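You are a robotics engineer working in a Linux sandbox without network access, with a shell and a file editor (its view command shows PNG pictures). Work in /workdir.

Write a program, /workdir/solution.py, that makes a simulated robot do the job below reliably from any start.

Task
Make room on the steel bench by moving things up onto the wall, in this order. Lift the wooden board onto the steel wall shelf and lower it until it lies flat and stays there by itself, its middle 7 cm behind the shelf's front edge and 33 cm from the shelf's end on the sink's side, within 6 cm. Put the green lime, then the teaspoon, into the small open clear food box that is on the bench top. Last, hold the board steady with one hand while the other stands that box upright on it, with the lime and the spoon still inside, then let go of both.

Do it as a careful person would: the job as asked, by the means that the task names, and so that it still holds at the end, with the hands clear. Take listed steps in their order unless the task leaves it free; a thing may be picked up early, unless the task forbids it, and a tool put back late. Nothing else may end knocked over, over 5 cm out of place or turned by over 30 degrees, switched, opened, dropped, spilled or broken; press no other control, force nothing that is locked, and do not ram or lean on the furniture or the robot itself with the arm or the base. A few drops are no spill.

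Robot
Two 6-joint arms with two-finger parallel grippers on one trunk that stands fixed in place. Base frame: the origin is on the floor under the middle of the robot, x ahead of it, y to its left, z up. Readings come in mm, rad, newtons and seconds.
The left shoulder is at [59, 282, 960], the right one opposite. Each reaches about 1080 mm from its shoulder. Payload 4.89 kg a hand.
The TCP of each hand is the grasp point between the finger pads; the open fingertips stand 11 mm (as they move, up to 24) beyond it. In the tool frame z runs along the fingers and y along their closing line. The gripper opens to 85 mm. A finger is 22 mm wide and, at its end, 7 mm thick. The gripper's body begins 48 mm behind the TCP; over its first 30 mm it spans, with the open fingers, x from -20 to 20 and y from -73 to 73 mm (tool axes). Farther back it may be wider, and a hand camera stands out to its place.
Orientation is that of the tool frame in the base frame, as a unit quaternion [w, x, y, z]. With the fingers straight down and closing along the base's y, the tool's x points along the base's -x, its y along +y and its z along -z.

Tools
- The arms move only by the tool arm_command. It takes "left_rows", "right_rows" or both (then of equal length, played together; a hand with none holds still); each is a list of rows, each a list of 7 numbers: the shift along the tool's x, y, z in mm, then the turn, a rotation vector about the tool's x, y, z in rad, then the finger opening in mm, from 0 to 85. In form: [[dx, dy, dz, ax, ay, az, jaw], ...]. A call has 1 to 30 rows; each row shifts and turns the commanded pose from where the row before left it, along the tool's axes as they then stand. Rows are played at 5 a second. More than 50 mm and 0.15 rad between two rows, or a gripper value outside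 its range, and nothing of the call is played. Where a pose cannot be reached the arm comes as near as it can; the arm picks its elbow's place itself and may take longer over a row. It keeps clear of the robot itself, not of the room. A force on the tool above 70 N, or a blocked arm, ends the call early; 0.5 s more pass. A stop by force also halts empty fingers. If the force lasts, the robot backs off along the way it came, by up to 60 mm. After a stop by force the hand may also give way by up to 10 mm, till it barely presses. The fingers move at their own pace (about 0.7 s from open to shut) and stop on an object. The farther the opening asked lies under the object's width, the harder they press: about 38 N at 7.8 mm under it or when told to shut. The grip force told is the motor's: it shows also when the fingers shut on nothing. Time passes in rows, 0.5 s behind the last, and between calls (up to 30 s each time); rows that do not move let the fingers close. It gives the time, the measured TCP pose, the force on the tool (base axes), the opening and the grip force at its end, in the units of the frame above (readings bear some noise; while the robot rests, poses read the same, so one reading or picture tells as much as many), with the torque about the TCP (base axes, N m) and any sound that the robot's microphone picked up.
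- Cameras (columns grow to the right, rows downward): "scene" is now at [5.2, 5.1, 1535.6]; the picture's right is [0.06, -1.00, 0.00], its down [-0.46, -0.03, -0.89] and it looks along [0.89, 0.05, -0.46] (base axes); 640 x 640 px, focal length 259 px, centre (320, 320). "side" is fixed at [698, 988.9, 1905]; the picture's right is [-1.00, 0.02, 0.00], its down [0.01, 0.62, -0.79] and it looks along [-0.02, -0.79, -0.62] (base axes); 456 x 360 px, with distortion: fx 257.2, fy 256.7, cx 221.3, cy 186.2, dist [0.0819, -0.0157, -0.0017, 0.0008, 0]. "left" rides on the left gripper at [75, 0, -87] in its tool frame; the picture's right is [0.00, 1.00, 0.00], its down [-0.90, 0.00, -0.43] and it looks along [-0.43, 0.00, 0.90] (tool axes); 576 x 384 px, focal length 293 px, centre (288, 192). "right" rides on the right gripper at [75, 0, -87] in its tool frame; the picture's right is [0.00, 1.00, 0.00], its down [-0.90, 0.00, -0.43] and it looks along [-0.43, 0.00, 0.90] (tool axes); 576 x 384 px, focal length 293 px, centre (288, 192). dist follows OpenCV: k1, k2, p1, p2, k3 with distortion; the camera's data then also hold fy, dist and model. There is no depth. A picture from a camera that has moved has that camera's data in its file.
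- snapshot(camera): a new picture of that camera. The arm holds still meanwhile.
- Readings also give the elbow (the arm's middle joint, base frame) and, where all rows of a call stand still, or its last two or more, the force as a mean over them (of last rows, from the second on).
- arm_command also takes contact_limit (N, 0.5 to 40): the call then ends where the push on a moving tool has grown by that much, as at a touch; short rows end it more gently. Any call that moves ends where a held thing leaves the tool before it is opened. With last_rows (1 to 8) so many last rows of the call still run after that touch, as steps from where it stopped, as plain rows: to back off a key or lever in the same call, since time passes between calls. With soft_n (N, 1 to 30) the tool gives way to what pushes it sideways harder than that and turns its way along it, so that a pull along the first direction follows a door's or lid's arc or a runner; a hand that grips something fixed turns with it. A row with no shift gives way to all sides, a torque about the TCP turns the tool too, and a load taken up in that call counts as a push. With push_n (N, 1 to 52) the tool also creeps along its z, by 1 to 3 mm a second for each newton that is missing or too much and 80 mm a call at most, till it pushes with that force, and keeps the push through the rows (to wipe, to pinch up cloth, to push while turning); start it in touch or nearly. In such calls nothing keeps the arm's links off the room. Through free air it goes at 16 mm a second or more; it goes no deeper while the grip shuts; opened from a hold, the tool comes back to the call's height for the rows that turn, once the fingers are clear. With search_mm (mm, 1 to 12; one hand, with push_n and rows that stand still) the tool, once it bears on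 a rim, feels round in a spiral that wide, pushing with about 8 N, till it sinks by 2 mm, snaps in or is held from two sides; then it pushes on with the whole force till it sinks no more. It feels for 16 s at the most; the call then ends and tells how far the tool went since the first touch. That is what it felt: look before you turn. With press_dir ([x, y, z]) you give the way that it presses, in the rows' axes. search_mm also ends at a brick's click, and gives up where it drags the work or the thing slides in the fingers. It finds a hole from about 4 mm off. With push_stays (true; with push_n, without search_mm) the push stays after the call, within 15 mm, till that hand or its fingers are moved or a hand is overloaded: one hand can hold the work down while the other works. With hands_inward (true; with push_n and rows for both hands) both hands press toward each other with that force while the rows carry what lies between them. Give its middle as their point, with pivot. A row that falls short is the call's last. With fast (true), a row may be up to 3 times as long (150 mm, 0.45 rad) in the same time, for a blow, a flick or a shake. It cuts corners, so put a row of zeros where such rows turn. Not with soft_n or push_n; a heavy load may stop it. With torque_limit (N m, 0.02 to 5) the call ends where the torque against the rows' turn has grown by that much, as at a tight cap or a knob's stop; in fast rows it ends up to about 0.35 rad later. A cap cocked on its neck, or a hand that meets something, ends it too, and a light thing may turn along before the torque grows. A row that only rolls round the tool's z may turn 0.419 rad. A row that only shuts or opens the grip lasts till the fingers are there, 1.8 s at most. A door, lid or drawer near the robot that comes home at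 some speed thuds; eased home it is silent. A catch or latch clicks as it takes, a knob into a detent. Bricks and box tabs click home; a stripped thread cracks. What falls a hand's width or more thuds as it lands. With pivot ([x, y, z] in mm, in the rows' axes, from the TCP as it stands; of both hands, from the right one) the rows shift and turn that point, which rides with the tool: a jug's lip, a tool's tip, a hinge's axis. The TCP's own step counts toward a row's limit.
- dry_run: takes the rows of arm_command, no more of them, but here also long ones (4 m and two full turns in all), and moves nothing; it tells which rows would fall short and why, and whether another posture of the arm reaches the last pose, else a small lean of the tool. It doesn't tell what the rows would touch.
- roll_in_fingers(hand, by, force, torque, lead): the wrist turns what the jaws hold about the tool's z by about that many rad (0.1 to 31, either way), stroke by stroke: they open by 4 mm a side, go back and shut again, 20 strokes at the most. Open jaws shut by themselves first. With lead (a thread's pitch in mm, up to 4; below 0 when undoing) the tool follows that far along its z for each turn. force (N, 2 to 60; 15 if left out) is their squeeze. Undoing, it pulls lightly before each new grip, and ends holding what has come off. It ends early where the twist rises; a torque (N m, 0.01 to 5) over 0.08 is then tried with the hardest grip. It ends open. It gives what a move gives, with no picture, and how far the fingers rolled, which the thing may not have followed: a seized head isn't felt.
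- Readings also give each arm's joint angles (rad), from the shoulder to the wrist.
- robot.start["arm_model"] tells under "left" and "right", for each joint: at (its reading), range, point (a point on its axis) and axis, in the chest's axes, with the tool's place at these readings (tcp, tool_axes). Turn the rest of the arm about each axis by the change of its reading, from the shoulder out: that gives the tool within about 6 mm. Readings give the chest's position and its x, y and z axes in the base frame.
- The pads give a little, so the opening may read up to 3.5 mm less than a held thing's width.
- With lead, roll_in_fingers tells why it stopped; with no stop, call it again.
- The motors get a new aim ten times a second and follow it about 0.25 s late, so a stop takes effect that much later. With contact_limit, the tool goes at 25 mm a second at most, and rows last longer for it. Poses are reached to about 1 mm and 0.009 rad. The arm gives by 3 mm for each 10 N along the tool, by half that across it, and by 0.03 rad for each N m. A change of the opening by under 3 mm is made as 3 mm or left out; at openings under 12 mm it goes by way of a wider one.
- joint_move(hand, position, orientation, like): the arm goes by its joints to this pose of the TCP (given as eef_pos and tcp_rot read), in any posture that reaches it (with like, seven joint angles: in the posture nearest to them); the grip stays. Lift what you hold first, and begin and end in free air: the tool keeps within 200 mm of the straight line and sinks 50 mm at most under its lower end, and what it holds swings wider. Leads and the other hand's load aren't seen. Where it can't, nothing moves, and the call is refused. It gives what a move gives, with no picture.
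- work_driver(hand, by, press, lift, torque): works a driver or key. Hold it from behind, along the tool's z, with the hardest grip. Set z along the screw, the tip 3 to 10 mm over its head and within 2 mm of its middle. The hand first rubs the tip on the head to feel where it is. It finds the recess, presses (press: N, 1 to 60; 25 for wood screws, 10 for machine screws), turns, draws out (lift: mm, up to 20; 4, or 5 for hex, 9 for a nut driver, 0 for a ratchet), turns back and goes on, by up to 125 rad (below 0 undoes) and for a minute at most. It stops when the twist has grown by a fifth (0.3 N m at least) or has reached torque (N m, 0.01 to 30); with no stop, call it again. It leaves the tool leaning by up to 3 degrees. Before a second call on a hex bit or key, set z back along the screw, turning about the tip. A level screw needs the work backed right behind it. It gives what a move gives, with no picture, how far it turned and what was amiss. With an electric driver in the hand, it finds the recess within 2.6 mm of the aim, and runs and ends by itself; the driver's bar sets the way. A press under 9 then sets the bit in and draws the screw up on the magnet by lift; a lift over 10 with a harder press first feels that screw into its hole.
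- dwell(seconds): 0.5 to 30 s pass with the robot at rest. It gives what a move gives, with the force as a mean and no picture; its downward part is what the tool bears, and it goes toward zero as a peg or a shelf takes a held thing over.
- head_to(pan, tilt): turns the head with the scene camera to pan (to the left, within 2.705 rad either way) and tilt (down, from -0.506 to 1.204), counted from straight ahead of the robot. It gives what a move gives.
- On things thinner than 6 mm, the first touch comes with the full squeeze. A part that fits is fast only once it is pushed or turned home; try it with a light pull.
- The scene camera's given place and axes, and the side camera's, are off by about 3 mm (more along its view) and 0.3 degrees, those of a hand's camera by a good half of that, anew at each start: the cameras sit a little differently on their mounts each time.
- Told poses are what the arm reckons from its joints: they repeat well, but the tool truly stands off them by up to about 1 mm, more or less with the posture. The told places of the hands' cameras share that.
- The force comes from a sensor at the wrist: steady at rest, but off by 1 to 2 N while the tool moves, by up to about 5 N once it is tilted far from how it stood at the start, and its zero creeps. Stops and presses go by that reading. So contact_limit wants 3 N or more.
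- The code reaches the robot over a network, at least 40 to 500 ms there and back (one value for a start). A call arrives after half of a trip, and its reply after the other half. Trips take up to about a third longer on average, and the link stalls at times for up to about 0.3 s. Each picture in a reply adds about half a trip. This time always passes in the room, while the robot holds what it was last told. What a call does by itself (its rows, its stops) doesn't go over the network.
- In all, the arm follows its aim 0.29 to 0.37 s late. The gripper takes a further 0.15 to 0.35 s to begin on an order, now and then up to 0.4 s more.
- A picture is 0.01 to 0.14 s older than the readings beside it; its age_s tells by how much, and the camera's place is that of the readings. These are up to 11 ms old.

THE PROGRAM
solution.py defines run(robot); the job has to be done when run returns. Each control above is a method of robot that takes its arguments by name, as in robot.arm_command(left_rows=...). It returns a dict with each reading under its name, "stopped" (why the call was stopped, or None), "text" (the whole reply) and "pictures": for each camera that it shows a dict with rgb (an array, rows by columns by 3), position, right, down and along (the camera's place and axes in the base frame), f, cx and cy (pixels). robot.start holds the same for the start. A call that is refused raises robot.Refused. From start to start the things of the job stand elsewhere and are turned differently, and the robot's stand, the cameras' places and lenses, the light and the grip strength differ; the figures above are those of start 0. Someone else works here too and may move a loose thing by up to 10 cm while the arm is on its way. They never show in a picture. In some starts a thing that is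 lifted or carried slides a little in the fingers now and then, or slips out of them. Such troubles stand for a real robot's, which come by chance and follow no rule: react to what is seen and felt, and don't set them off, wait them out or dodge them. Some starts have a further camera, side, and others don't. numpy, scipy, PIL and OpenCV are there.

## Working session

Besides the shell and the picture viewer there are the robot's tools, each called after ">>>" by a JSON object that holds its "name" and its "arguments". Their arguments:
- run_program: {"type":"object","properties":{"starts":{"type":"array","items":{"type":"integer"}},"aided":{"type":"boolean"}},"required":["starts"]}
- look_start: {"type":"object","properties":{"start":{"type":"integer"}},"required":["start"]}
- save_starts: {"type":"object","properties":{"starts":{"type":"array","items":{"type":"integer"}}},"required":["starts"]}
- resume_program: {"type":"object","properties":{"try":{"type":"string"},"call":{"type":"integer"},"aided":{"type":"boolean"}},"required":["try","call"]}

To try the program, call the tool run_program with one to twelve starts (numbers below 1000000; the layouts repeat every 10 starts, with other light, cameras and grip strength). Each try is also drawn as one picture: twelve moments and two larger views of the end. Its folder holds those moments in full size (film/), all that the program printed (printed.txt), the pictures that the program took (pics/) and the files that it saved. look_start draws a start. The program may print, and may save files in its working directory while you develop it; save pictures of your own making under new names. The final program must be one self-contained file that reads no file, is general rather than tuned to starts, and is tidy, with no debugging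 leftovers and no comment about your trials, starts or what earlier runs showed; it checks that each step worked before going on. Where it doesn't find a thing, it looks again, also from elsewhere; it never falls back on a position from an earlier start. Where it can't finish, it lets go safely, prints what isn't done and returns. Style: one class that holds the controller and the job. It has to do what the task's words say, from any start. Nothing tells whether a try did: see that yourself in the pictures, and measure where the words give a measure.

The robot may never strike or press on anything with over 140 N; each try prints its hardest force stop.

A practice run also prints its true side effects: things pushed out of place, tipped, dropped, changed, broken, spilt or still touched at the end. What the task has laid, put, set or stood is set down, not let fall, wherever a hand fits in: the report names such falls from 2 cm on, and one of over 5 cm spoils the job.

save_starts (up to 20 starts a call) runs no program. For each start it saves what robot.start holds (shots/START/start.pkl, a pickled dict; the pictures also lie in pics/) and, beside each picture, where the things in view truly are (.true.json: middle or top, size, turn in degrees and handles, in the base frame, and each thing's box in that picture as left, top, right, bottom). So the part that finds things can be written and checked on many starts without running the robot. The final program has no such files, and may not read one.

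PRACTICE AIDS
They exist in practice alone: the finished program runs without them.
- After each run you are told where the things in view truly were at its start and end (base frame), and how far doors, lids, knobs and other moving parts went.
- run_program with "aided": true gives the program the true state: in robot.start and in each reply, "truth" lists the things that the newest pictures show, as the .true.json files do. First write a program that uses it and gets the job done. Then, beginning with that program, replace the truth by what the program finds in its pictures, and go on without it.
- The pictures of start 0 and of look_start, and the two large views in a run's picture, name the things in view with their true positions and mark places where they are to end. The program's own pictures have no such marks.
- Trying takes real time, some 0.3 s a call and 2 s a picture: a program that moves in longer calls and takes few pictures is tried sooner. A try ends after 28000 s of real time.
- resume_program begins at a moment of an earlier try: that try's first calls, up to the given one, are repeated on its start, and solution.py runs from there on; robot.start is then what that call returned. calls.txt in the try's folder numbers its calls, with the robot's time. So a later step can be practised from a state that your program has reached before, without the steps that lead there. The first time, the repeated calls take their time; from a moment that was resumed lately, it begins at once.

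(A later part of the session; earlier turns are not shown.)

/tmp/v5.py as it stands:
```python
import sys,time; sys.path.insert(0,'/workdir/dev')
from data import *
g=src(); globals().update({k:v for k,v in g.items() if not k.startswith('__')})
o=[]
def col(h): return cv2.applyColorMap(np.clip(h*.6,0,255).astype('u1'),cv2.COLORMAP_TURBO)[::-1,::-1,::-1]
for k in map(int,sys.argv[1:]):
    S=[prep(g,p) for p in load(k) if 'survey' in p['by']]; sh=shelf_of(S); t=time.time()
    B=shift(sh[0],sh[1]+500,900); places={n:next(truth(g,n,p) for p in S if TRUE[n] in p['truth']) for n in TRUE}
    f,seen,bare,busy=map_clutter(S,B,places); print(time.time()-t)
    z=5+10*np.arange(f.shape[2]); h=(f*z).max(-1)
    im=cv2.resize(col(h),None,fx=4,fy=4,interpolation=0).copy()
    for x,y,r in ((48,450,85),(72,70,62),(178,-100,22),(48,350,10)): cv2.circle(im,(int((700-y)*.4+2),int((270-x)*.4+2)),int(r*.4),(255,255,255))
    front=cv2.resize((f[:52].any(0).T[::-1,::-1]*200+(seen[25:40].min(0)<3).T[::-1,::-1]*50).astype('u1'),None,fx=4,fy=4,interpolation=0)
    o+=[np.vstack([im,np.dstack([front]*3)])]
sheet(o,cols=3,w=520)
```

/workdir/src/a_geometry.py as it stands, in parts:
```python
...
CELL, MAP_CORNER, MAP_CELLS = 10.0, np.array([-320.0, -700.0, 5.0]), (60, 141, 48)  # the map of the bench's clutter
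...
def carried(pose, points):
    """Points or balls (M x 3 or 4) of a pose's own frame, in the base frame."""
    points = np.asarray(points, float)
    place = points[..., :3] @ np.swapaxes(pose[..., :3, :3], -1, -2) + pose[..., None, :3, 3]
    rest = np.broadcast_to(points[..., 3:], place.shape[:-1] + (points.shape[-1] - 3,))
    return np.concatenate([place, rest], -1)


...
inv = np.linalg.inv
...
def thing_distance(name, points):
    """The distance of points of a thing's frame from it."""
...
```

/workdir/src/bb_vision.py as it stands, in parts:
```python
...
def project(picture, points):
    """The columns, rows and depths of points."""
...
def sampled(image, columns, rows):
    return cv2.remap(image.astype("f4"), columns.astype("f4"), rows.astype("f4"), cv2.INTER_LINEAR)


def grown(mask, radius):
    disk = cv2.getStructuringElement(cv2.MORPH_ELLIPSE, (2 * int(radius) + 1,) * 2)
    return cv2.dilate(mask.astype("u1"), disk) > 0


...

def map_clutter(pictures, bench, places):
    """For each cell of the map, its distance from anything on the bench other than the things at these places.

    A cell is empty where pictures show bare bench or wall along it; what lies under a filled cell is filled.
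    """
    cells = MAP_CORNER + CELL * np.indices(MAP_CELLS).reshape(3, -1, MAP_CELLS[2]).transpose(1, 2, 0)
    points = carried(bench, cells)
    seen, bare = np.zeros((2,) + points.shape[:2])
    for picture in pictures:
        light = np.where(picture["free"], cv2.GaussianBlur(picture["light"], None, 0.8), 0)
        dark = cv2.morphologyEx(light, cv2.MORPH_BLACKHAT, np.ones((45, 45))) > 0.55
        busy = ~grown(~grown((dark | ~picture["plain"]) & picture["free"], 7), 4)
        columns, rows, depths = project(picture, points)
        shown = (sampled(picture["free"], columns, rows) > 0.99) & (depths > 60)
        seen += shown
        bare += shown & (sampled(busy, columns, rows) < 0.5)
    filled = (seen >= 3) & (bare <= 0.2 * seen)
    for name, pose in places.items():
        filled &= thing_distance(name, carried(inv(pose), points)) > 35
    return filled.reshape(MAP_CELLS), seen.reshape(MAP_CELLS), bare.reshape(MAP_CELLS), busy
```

View /tmp/b.png

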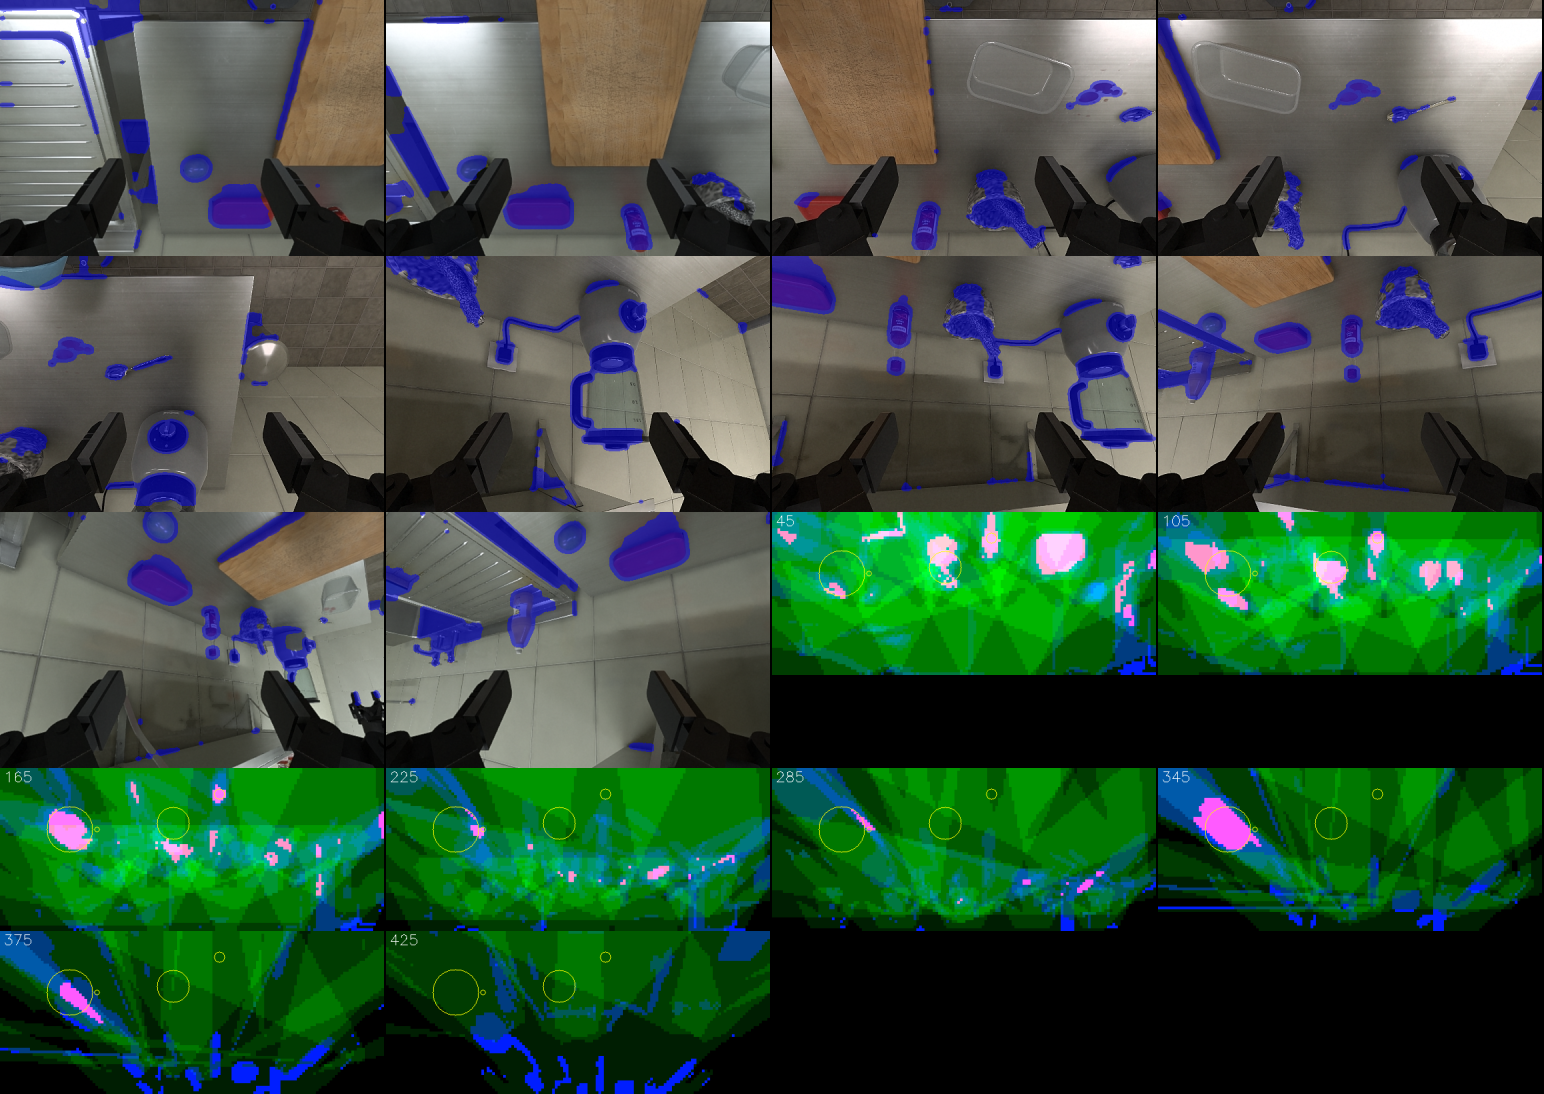

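View /tmp/a.png

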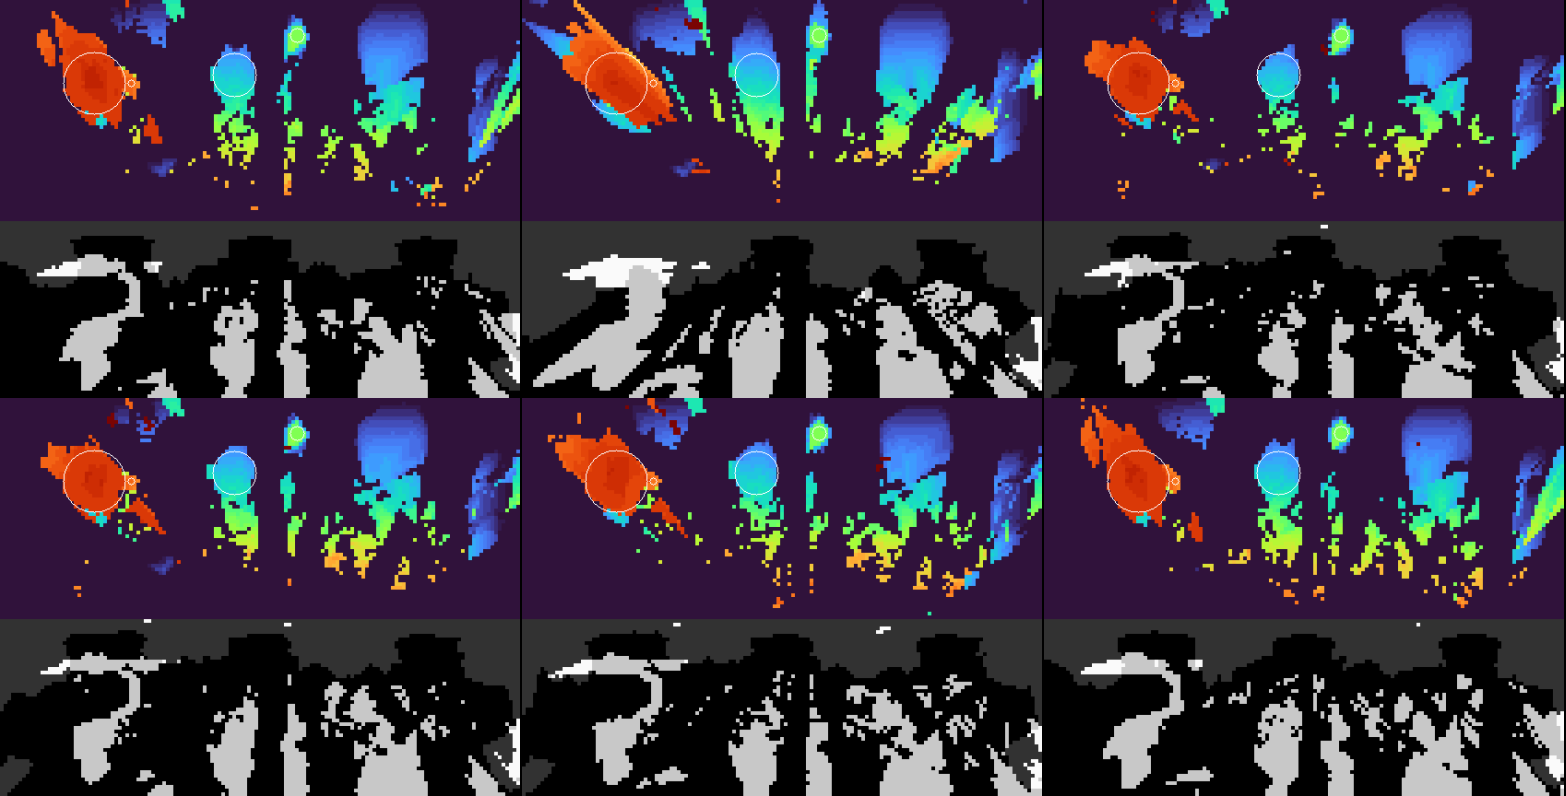

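```bash
cd /workdir; python - <<'E'
p='src/bb_vision.py'; s=open(p).read()
s=s[:s.index('def map_clutter')]+'''def map_clutter(pictures, bench, places):
    """The cells of the map that hold something other than the things at these places.

    Such a cell shows as dark, speckled or coloured in nearly all pictures, and no better cell accounts for that.
    """
    cells = MAP_CORNER + CELL * np.indices(MAP_CELLS).reshape(3, -1, MAP_CELLS[2]).transpose(1, 2, 0)
    points = carried(bench, cells)
    hits, misses, pixels = [], 0, []
    for picture in pictures:
        light = np.where(picture["free"], cv2.GaussianBlur(picture["light"], None, 0.8), 0)
        dark = cv2.morphologyEx(light, cv2.MORPH_BLACKHAT, np.ones((45, 45))) > 0.55
        busy = ~grown(~grown((dark | ~picture["plain"]) & picture["free"], 7), 4)
        columns, rows, depths = project(picture, points)
        shown = (sampled(picture["free"], columns, rows) > 0.99) & (depths > 60)
        hits.append(shown & (sampled(busy, columns, rows) > 0.5))
        misses += shown & ~hits[-1]
        pixels.append(np.where(shown, rows // 6 * 200 + columns // 6, 0).astype(int))
    seen = np.sum(hits, 0)
    merit = np.where((seen >= 3) & (misses <= 0.2 * seen), seen - 3 * misses, 0)
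    wins = 0
    for hit, pixel in zip(hits, pixels):
        best = np.zeros(pixel.max() + 1, int)
        np.maximum.at(best, pixel[hit], merit[hit])
        wins += hit & (merit >= best[pixel] - 1)
    filled = (merit > 0) & (wins >= 0.5 * seen)
    for name, pose in places.items():
        filled &= thing_distance(name, carried(inv(pose), points)) > 35
    return filled.reshape(MAP_CELLS), seen.reshape(MAP_CELLS)+9, misses.reshape(MAP_CELLS), busy
'''
open(p,'w').write(s)
E
python /tmp/v5.py 110 112 113 115 118 119 | head -1
```

```text
1.6187121868133545
```

View /tmp/a.png

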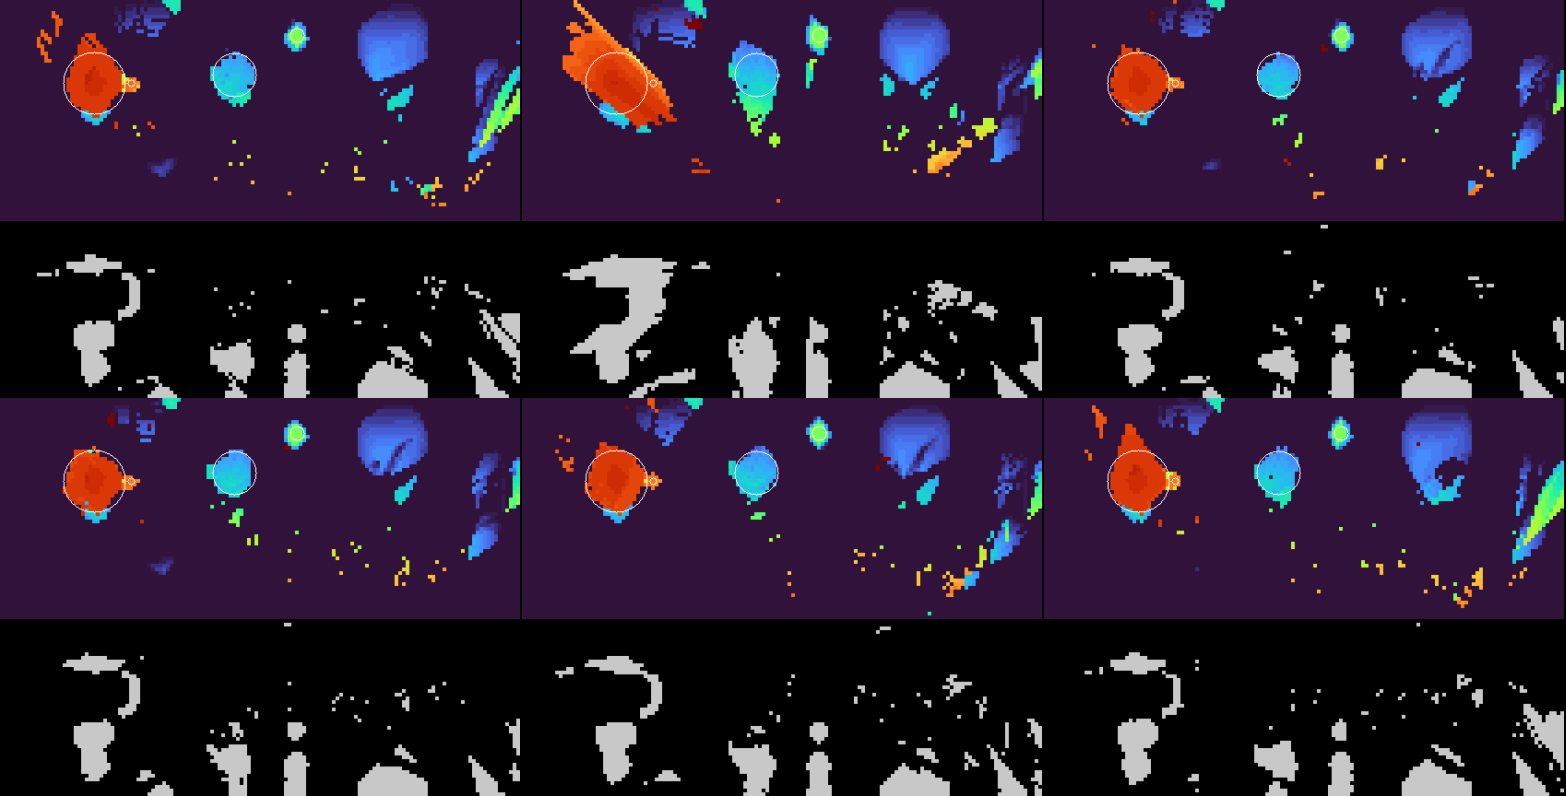

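```bash
cd /workdir && wc -l src/*.py dev/*.py && cat src/a_geometry.py
```

```text
  302 src/a_geometry.py
   55 src/b_grips.py
  241 src/bb_vision.py
  195 src/c_control.py
  116 src/d_look.py
  264 src/e_job.py
   88 dev/aided.py
    5 dev/build.py
   33 dev/data.py
   51 dev/fake.py
   50 dev/h.py
   50 dev/kin.py
   22 dev/t1.py
 1472 total
"""Shelve the board, put the lime and the teaspoon into the food box, stand the box on the board.

Lengths are in mm and angles in rad. A pose is a 4 x 4 matrix in the base frame, and most
helpers take stacks of them. A ball is (x, y, z, radius).
"""
import itertools

import cv2
import numpy as np
from scipy import ndimage, optimize
from scipy.spatial.transform import Rotation

HANDS = ("left", "right")
OTHER = {"left": "right", "right": "left"}
SIDE = {"left": 1, "right": -1}

# Sizes of the things of the job and of the furniture. Their places are found in the pictures.
BOARD = np.array([360.0, 250.0, 22.0])
BOX = np.array([162.0, 90.0, 61.0])
BOX_CORNER, BOX_FLANGE, BOX_TAPER = 23.0, 5.0, 7.0
LIME = np.array([59.0, 48.0, 46.0])
SPOON = np.array([140.0, 29.0, 14.0])
BENCH = np.array([600.0, 1200.0])
SHELF = np.array([300.0, 1000.0])
SHELF_LIP, SHELF_BACK = 30.0, 40.0
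GOAL = np.array([70.0, 330.0])  # the board's middle, from the shelf's front edge and sink end

OPEN = 85.0
ROOM = 3000.0  # farther than the robot reaches
CELL, MAP_CORNER, MAP_CELLS = 10.0, np.array([-320.0, -700.0, 5.0]), (60, 141, 48)  # the map of the bench's clutter
ARMS_APART = 25.0
FAR, NEAR = 30.0, 1.0  # room to keep on a way through the air, and while taking or leaving a thing


# ---------------------------------------------------------------- poses

def turn(axis, angle):
    """Turn about the x (0), y (1) or z (2) axis."""
    angle = np.asarray(angle, float)
    pose = np.tile(np.eye(4), angle.shape + (1, 1))
    i, j = (axis + 1) % 3, (axis + 2) % 3
    pose[..., i, i] = pose[..., j, j] = np.cos(angle)
    pose[..., j, i] = np.sin(angle)
    pose[..., i, j] = -np.sin(angle)
    return pose


def shift(x=0.0, y=0.0, z=0.0):
    offset = np.stack(np.broadcast_arrays(x, y, z), -1)
    pose = np.tile(np.eye(4), offset.shape[:-1] + (1, 1))
    pose[..., :3, 3] = offset
    return pose


def posed(state):
    """The pose for (x, y, z, yaw) or (x, y, z, yaw, rise of its x axis)."""
    x, y, z, yaw, *rise = np.moveaxis(np.asarray(state, float), -1, 0)
    pose = shift(x, y, z) @ turn(2, yaw)
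    return pose @ turn(1, -rise[0]) if rise else pose


def state_of(pose):
    """The inverse of posed."""
    return np.array([*pose[:3, 3], np.arctan2(pose[1, 0], pose[0, 0]), np.arcsin(pose[2, 0])])


def carried(pose, points):
    """Points or balls (M x 3 or 4) of a pose's own frame, in the base frame."""
    points = np.asarray(points, float)
    place = points[..., :3] @ np.swapaxes(pose[..., :3, :3], -1, -2) + pose[..., None, :3, 3]
    rest = np.broadcast_to(points[..., 3:], place.shape[:-1] + (points.shape[-1] - 3,))
    return np.concatenate([place, rest], -1)


def between(a, b, part):
    """Poses on the straight way from a to b."""
    part = np.asarray(part, float).reshape(-1, 1)
    twist = Rotation.from_matrix(a[:3, :3].T @ b[:3, :3]).as_rotvec()
    poses = shift(*(a[:3, 3] + part * (b[:3, 3] - a[:3, 3])).T)
    poses[:, :3, :3] = a[:3, :3] @ Rotation.from_rotvec(part * twist).as_matrix()
    return poses


def apart(a, b):
    """The distance and the angle between poses."""
    cosine = ((a[..., :3, :3] * b[..., :3, :3]).sum((-1, -2)) - 1) / 2
    return np.linalg.norm(a[..., :3, 3] - b[..., :3, 3], axis=-1), np.arccos(np.clip(cosine, -1, 1))


def mismatch(a, b, size):
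    """About how far the ends of a thing of this half size lie apart in two poses."""
    length, angle = apart(a, b)
    return np.hypot(length, size * angle)


def wrapped(angle, period=2 * np.pi):
    return (angle + period / 2) % period - period / 2


def choices(*values):
    """All combinations of the values, as one array for each."""
    return np.array(list(itertools.product(*values)), float).T


inv = np.linalg.inv
DOWN = turn(1, np.pi)  # fingers down and closing along y, the camera toward -x
LEVEL = turn(1, np.pi / 2) @ turn(2, np.pi / 2)  # fingers along x and closing along z, the camera toward y


# ---------------------------------------------------------------- the robot's shape

MIRROR = np.diag([1.0, -1.0, 1.0, 1.0])  # the left arm is the right one's mirror image
ARM_BASE = np.array([60.0, -420.0, 960.0])
UPPER_ARM, FOREARM, ARM_OFFSET, WRIST, TOOL = 425.0, 392.0, 134.0, 100.0, 242.0
HEAD = np.array([0.0, 0.0, 1530.0])
CAMERA, SIGHT = np.array([75.0, 0.0, -87.0]), np.array([-0.28, 0.0, 0.96])  # in the tool's frame; clear of the fingers
JOINT_LOW = np.array([-2.8, -1.5, 0.25, -1.05, -2.66, -2.98])
JOINT_HIGH = np.array([2.8, 1.85, 2.78, 4.68, 2.66, 2.98])
STRAIGHT = 0.22  # with the fifth joint nearer to zero than this, rows can't steer the wrist
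JOINT_SCALE = np.array([450.0, 500.0, 400.0, 300.0, 250.0, 100.0])  # about how far a rad moves the hand
REST = np.array([-0.75, -0.45, 1.65, 1.2, np.pi / 2, 0.0])
LINK_BALLS = (
    [(0, 0, 10, 62), (0, 0, -70, 66), (0, 0, -125, 72)],
    [(0, 142, 0, 66), (0, 138, 85, 48), (0, 138, 170, 48), (0, 138, 255, 48), (0, 138, 340, 48), (0, 142, 425, 66)],
    [(0, 25, 0, 66), (0, 7, 70, 46), (0, 7, 140, 42), (0, 7, 210, 42), (0, 7, 275, 42), (0, 7, 335, 42),
     (0, -14, 392, 48), (0, 55, 392, 42)],
    [(-20, 0, 0, 48), (40, 0, 0, 42)],
    [(0, 0, 18, 48), (0, 0, -42, 42)],
)
HAND_BALLS = [(0, 0, -150, 41), (0, 0, -108, 41), (80, 0, -99, 28), (52, 0, -118, 20), (-38, 0, -118, 20)]
TRUNK, FORE, HEEL, HAND, FINGERS = slice(0, 9), slice(9, 15), slice(15, 21), slice(21, 26), slice(26, None)
BODY = [((-125, -555, 0), (180, 555, 800)), ((-105, -32, 0), (-35, 32, 1500)), ((-150, -115, 1470), (25, 115, 1640))]


def reach_of_tips(jaw):
    """How far the fingertips stand beyond the TCP at this opening."""
    return np.sqrt(57.5 ** 2 - (jaw / 2 - 5.7) ** 2) - 33.0


def finger_balls(jaw):
    half, tip = jaw / 2, reach_of_tips(jaw)
    profile = [(7, half + 4, tip - 4, 4), (7, half + 4, tip - 16, 4), (7, half + 5, tip - 28, 5),
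               (6, half + 11, tip - 39, 8), (6, half + 23, tip - 50, 8), (9, half / 2 + 12, tip / 2 - 62, 11),
               (0, half / 2 + 42, tip / 2 - 64, 13), (0, 54, -77, 17)]
    return [(sx * x, sy * y, z, r) for x, y, z, r in profile for sy in (-1, 1) for sx in ((-1, 1) if x else (1,))]


def link_poses(joints):
    """The poses of the right arm's links; the last is the tool's."""
    q = np.moveaxis(np.asarray(joints, float), -1, 0)
    steps = (shift(*ARM_BASE) @ turn(2, q[0]), turn(1, q[1]), shift(z=UPPER_ARM) @ turn(1, q[2]),
             shift(y=ARM_OFFSET, z=FOREARM) @ turn(1, -q[3]), shift(WRIST) @ turn(0, np.pi / 2 - q[4]),
             turn(2, -q[5]) @ shift(z=-TOOL) @ DOWN)
    return list(itertools.accumulate(steps, np.matmul))


def tool_pose(hand, joints):
    pose = link_poses(joints)[-1]
    return MIRROR @ pose @ MIRROR if hand == "left" else pose


def arm_balls(hand, joints, jaw):
    shapes = (*LINK_BALLS, HAND_BALLS + finger_balls(jaw))
    balls = np.concatenate([carried(pose, shape) for pose, shape in zip(link_poses(joints), shapes)], -2)
    return balls @ MIRROR if hand == "left" else balls


def joints_for(hand, pose, flipped=False):
    """The joint angles for a tool pose, with the wrist as at the start or flipped; NaN out of reach."""
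    pose = MIRROR @ pose @ MIRROR if hand == "left" else pose
    x, y, z = np.moveaxis(pose[..., :3, 3] - TOOL * pose[..., :3, 2] - ARM_BASE, -1, 0)
    sign = -1 if flipped else 1
    with np.errstate(invalid="ignore"):
        ahead = np.sqrt(x * x + y * y - ARM_OFFSET ** 2)
        pan = np.arctan2(y, x) - np.arctan2(ARM_OFFSET, ahead)
        local = turn(2, -pan) @ pose @ DOWN
        pitch = np.arctan2(sign * local[..., 0, 2], sign * local[..., 2, 2])
        bend = sign * np.arccos(np.clip(-local[..., 1, 2], -1, 1))
        roll = -np.arctan2(sign * local[..., 1, 0], sign * local[..., 1, 1])
        x, z = ahead - WRIST * np.cos(pitch), z + WRIST * np.sin(pitch)
        elbow = np.arccos((x * x + z * z - UPPER_ARM ** 2 - FOREARM ** 2) / (2 * UPPER_ARM * FOREARM))
    lift = np.arctan2(x, z) - np.arctan2(FOREARM * np.sin(elbow), UPPER_ARM + FOREARM * np.cos(elbow))
    bend = np.where(np.abs(bend) > STRAIGHT, bend, np.nan)
    return np.stack([wrapped(pan), lift, elbow, wrapped(lift + elbow - pitch - 1.8) + 1.8, bend, roll], -1)


def usable(joints):
    """Whether joint angles are in range and keep the wrist off the first joint's axis."""
    _, lift, elbow, tip, _, _ = np.moveaxis(joints, -1, 0)
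    ahead = UPPER_ARM * np.sin(lift) + FOREARM * np.sin(lift + elbow) + WRIST * np.cos(lift + elbow - tip)
    return ((joints >= JOINT_LOW) & (joints <= JOINT_HIGH)).all(-1) & (ahead > 110)


# ---------------------------------------------------------------- distances and ways

def ball_gap(a, b):
    """The least distance between two sets of balls."""
    a, b = np.moveaxis(a, -1, 0).astype("f4")[..., :, None], np.moveaxis(b, -1, 0).astype("f4")[..., None, :]
    return (np.sqrt((a[0] - b[0]) ** 2 + (a[1] - b[1]) ** 2 + (a[2] - b[2]) ** 2) - a[3] - b[3]).min((-1, -2))


def block_distance(points, low, high):
    """The signed distance of points from an upright block."""
    out = np.array([np.maximum(a - points[..., k], points[..., k] - b) for k, (a, b) in enumerate(zip(low, high))])
    return np.sqrt((np.maximum(out, 0) ** 2).sum(0)) + np.minimum(out.max(0), 0)


def body_gap(balls):
    return np.min([(block_distance(balls[..., :3], *block) - balls[..., 3]).min(-1) for block in BODY], 0)


def outside_rim(points):
    """How far points of the box's frame lie outside its rim's outline, seen from above."""
    half = BOX[:2] / 2 - BOX_CORNER
    return block_distance(points[..., :2], -half, half) - BOX_CORNER


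def box_distance(points):
    """The distance of points of the box's frame from its wall and the flange on top."""
    out, below = outside_rim(points), BOX[2] - points[..., 2]
    wall = np.hypot(out + BOX_FLANGE + BOX_TAPER * np.clip(below / BOX[2], 0, 1), np.minimum(below, 0))
    return np.minimum(wall, np.hypot(np.maximum(np.abs(out + BOX_FLANGE / 2) - BOX_FLANGE / 2, 0), below))


def thing_balls(name):
    """Balls that stand for a thing, in its frame. That lies under its middle, with x along it."""
    if name == "board":
        x, y = choices(np.linspace(-1, 1, 15) * (BOARD[0] / 2 - 10), np.linspace(-1, 1, 5) * (BOARD[1] / 2 - 10))
        return np.c_[x, y, np.full((len(x), 2), BOARD[2] / 2)]
    if name == "box":
        x, y, z = choices(np.linspace(-1, 1, 5) * (BOX[0] / 2 - 15), (-30, 0, 30), (16, BOX[2] - 13))
        return np.c_[x, y, z, np.full(len(x), 16)]
    if name == "lime":
        return np.array([(x, 0, LIME[2] / 2, LIME[2] / 2) for x in (-6, 6)])
    return np.array([(x, 0, 5, 4) for x in np.linspace(-66, 66, 12)] + [(48, y, 6, 5) for y in (-9, 9)])


def thing_distance(name, points):
    """The distance of points of a thing's frame from it."""
    if name == "board":
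        return block_distance(points, BOARD * (-0.5, -0.5, 0), BOARD * (0.5, 0.5, 1))
    if name == "box":
        return box_distance(points)
    x, y, z = np.moveaxis(points, -1, 0)
    if name == "lime":
        return np.sqrt((x - np.clip(x, -6, 6)) ** 2 + y ** 2 + (z - LIME[2] / 2) ** 2) - LIME[2] / 2
    handle = np.sqrt((x - np.clip(x, -66, 30)) ** 2 + y ** 2 + (z - 6) ** 2) - 4
    return np.minimum(handle, np.sqrt((x - np.clip(x, 40, 56)) ** 2 + y ** 2 + z ** 2) - SPOON[1] / 2)


def find_way(start, goal, room_at, scale, low, high, tries=300):
    """A short chain of states from start to goal that keeps room all along, or None.

    room_at gives the room at each of a row of states; scale turns a state's numbers into mm.
    A tree grows from either end till they meet. Near a tight end the way may be as tight as that end.
    """
    ends = np.array([start, goal], float)
    at_ends = room_at(ends)
    if not np.isfinite(at_ends).all():
        return None
    random = np.random.default_rng(0)

    def length(a, b):
        return np.linalg.norm((b - a) * scale, axis=-1)

    def toward(a, b):
        """b, or the state some way short of the first cramped one on the line from a."""
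        line = np.linspace(a, b, int(length(a, b) / 20) + 3)
        allowed = (at_ends - 2 + 0.08 * length(line[:, None], ends)).min(1)
        cramped = np.flatnonzero(room_at(line) < np.minimum(allowed, wanted))
        return line[max(cramped[0] - 3, 0)] if len(cramped) else b

    def targets():
        """The goal, then roomy states strewn ever more widely about the straight way."""
        yield ends[1]
        for spread in np.linspace(90, 330, 12):
            middles = ends[0] + np.clip(random.uniform(-0.3, 1.3, (150, 1)), 0, 1) * (ends[1] - ends[0])
            states = np.clip(middles + spread * random.normal(size=middles.shape) / scale, low, high)
            yield from states[room_at(states) > wanted][:tries // 12]

    trees = [[ends[0]]], [[ends[1]]]
    for count, target in enumerate(targets()):
        wanted = max(FAR * (1 - 1.5 * count / tries), FAR / 4)
        for tree in trees[::-1] if count % 2 else trees:
            chain = tree[np.argmin(length(np.array([chain[-1] for chain in tree]), target))]
            target = toward(chain[-1], target)
            tree.append(chain + [target])
        if np.array_equal(trees[0][-1][-1], trees[1][-1][-1]):
            break
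    else:
        return None

    way = trees[0][-1][:-1] + trees[1][-1][::-1]
    for _ in range(8):
        for k in range(len(way) - 2, 0, -1):
            before, corner, after = way[k - 1:k + 2]
            inner = corner + random.uniform(0.1, 0.6) * (random.dirichlet((1, 1)) @ np.array([before, after]) - corner)
            if toward(before, after) is after:
                del way[k]
            elif toward(before, inner) is inner and toward(inner, after) is after:
                way[k] = inner
    return way
```

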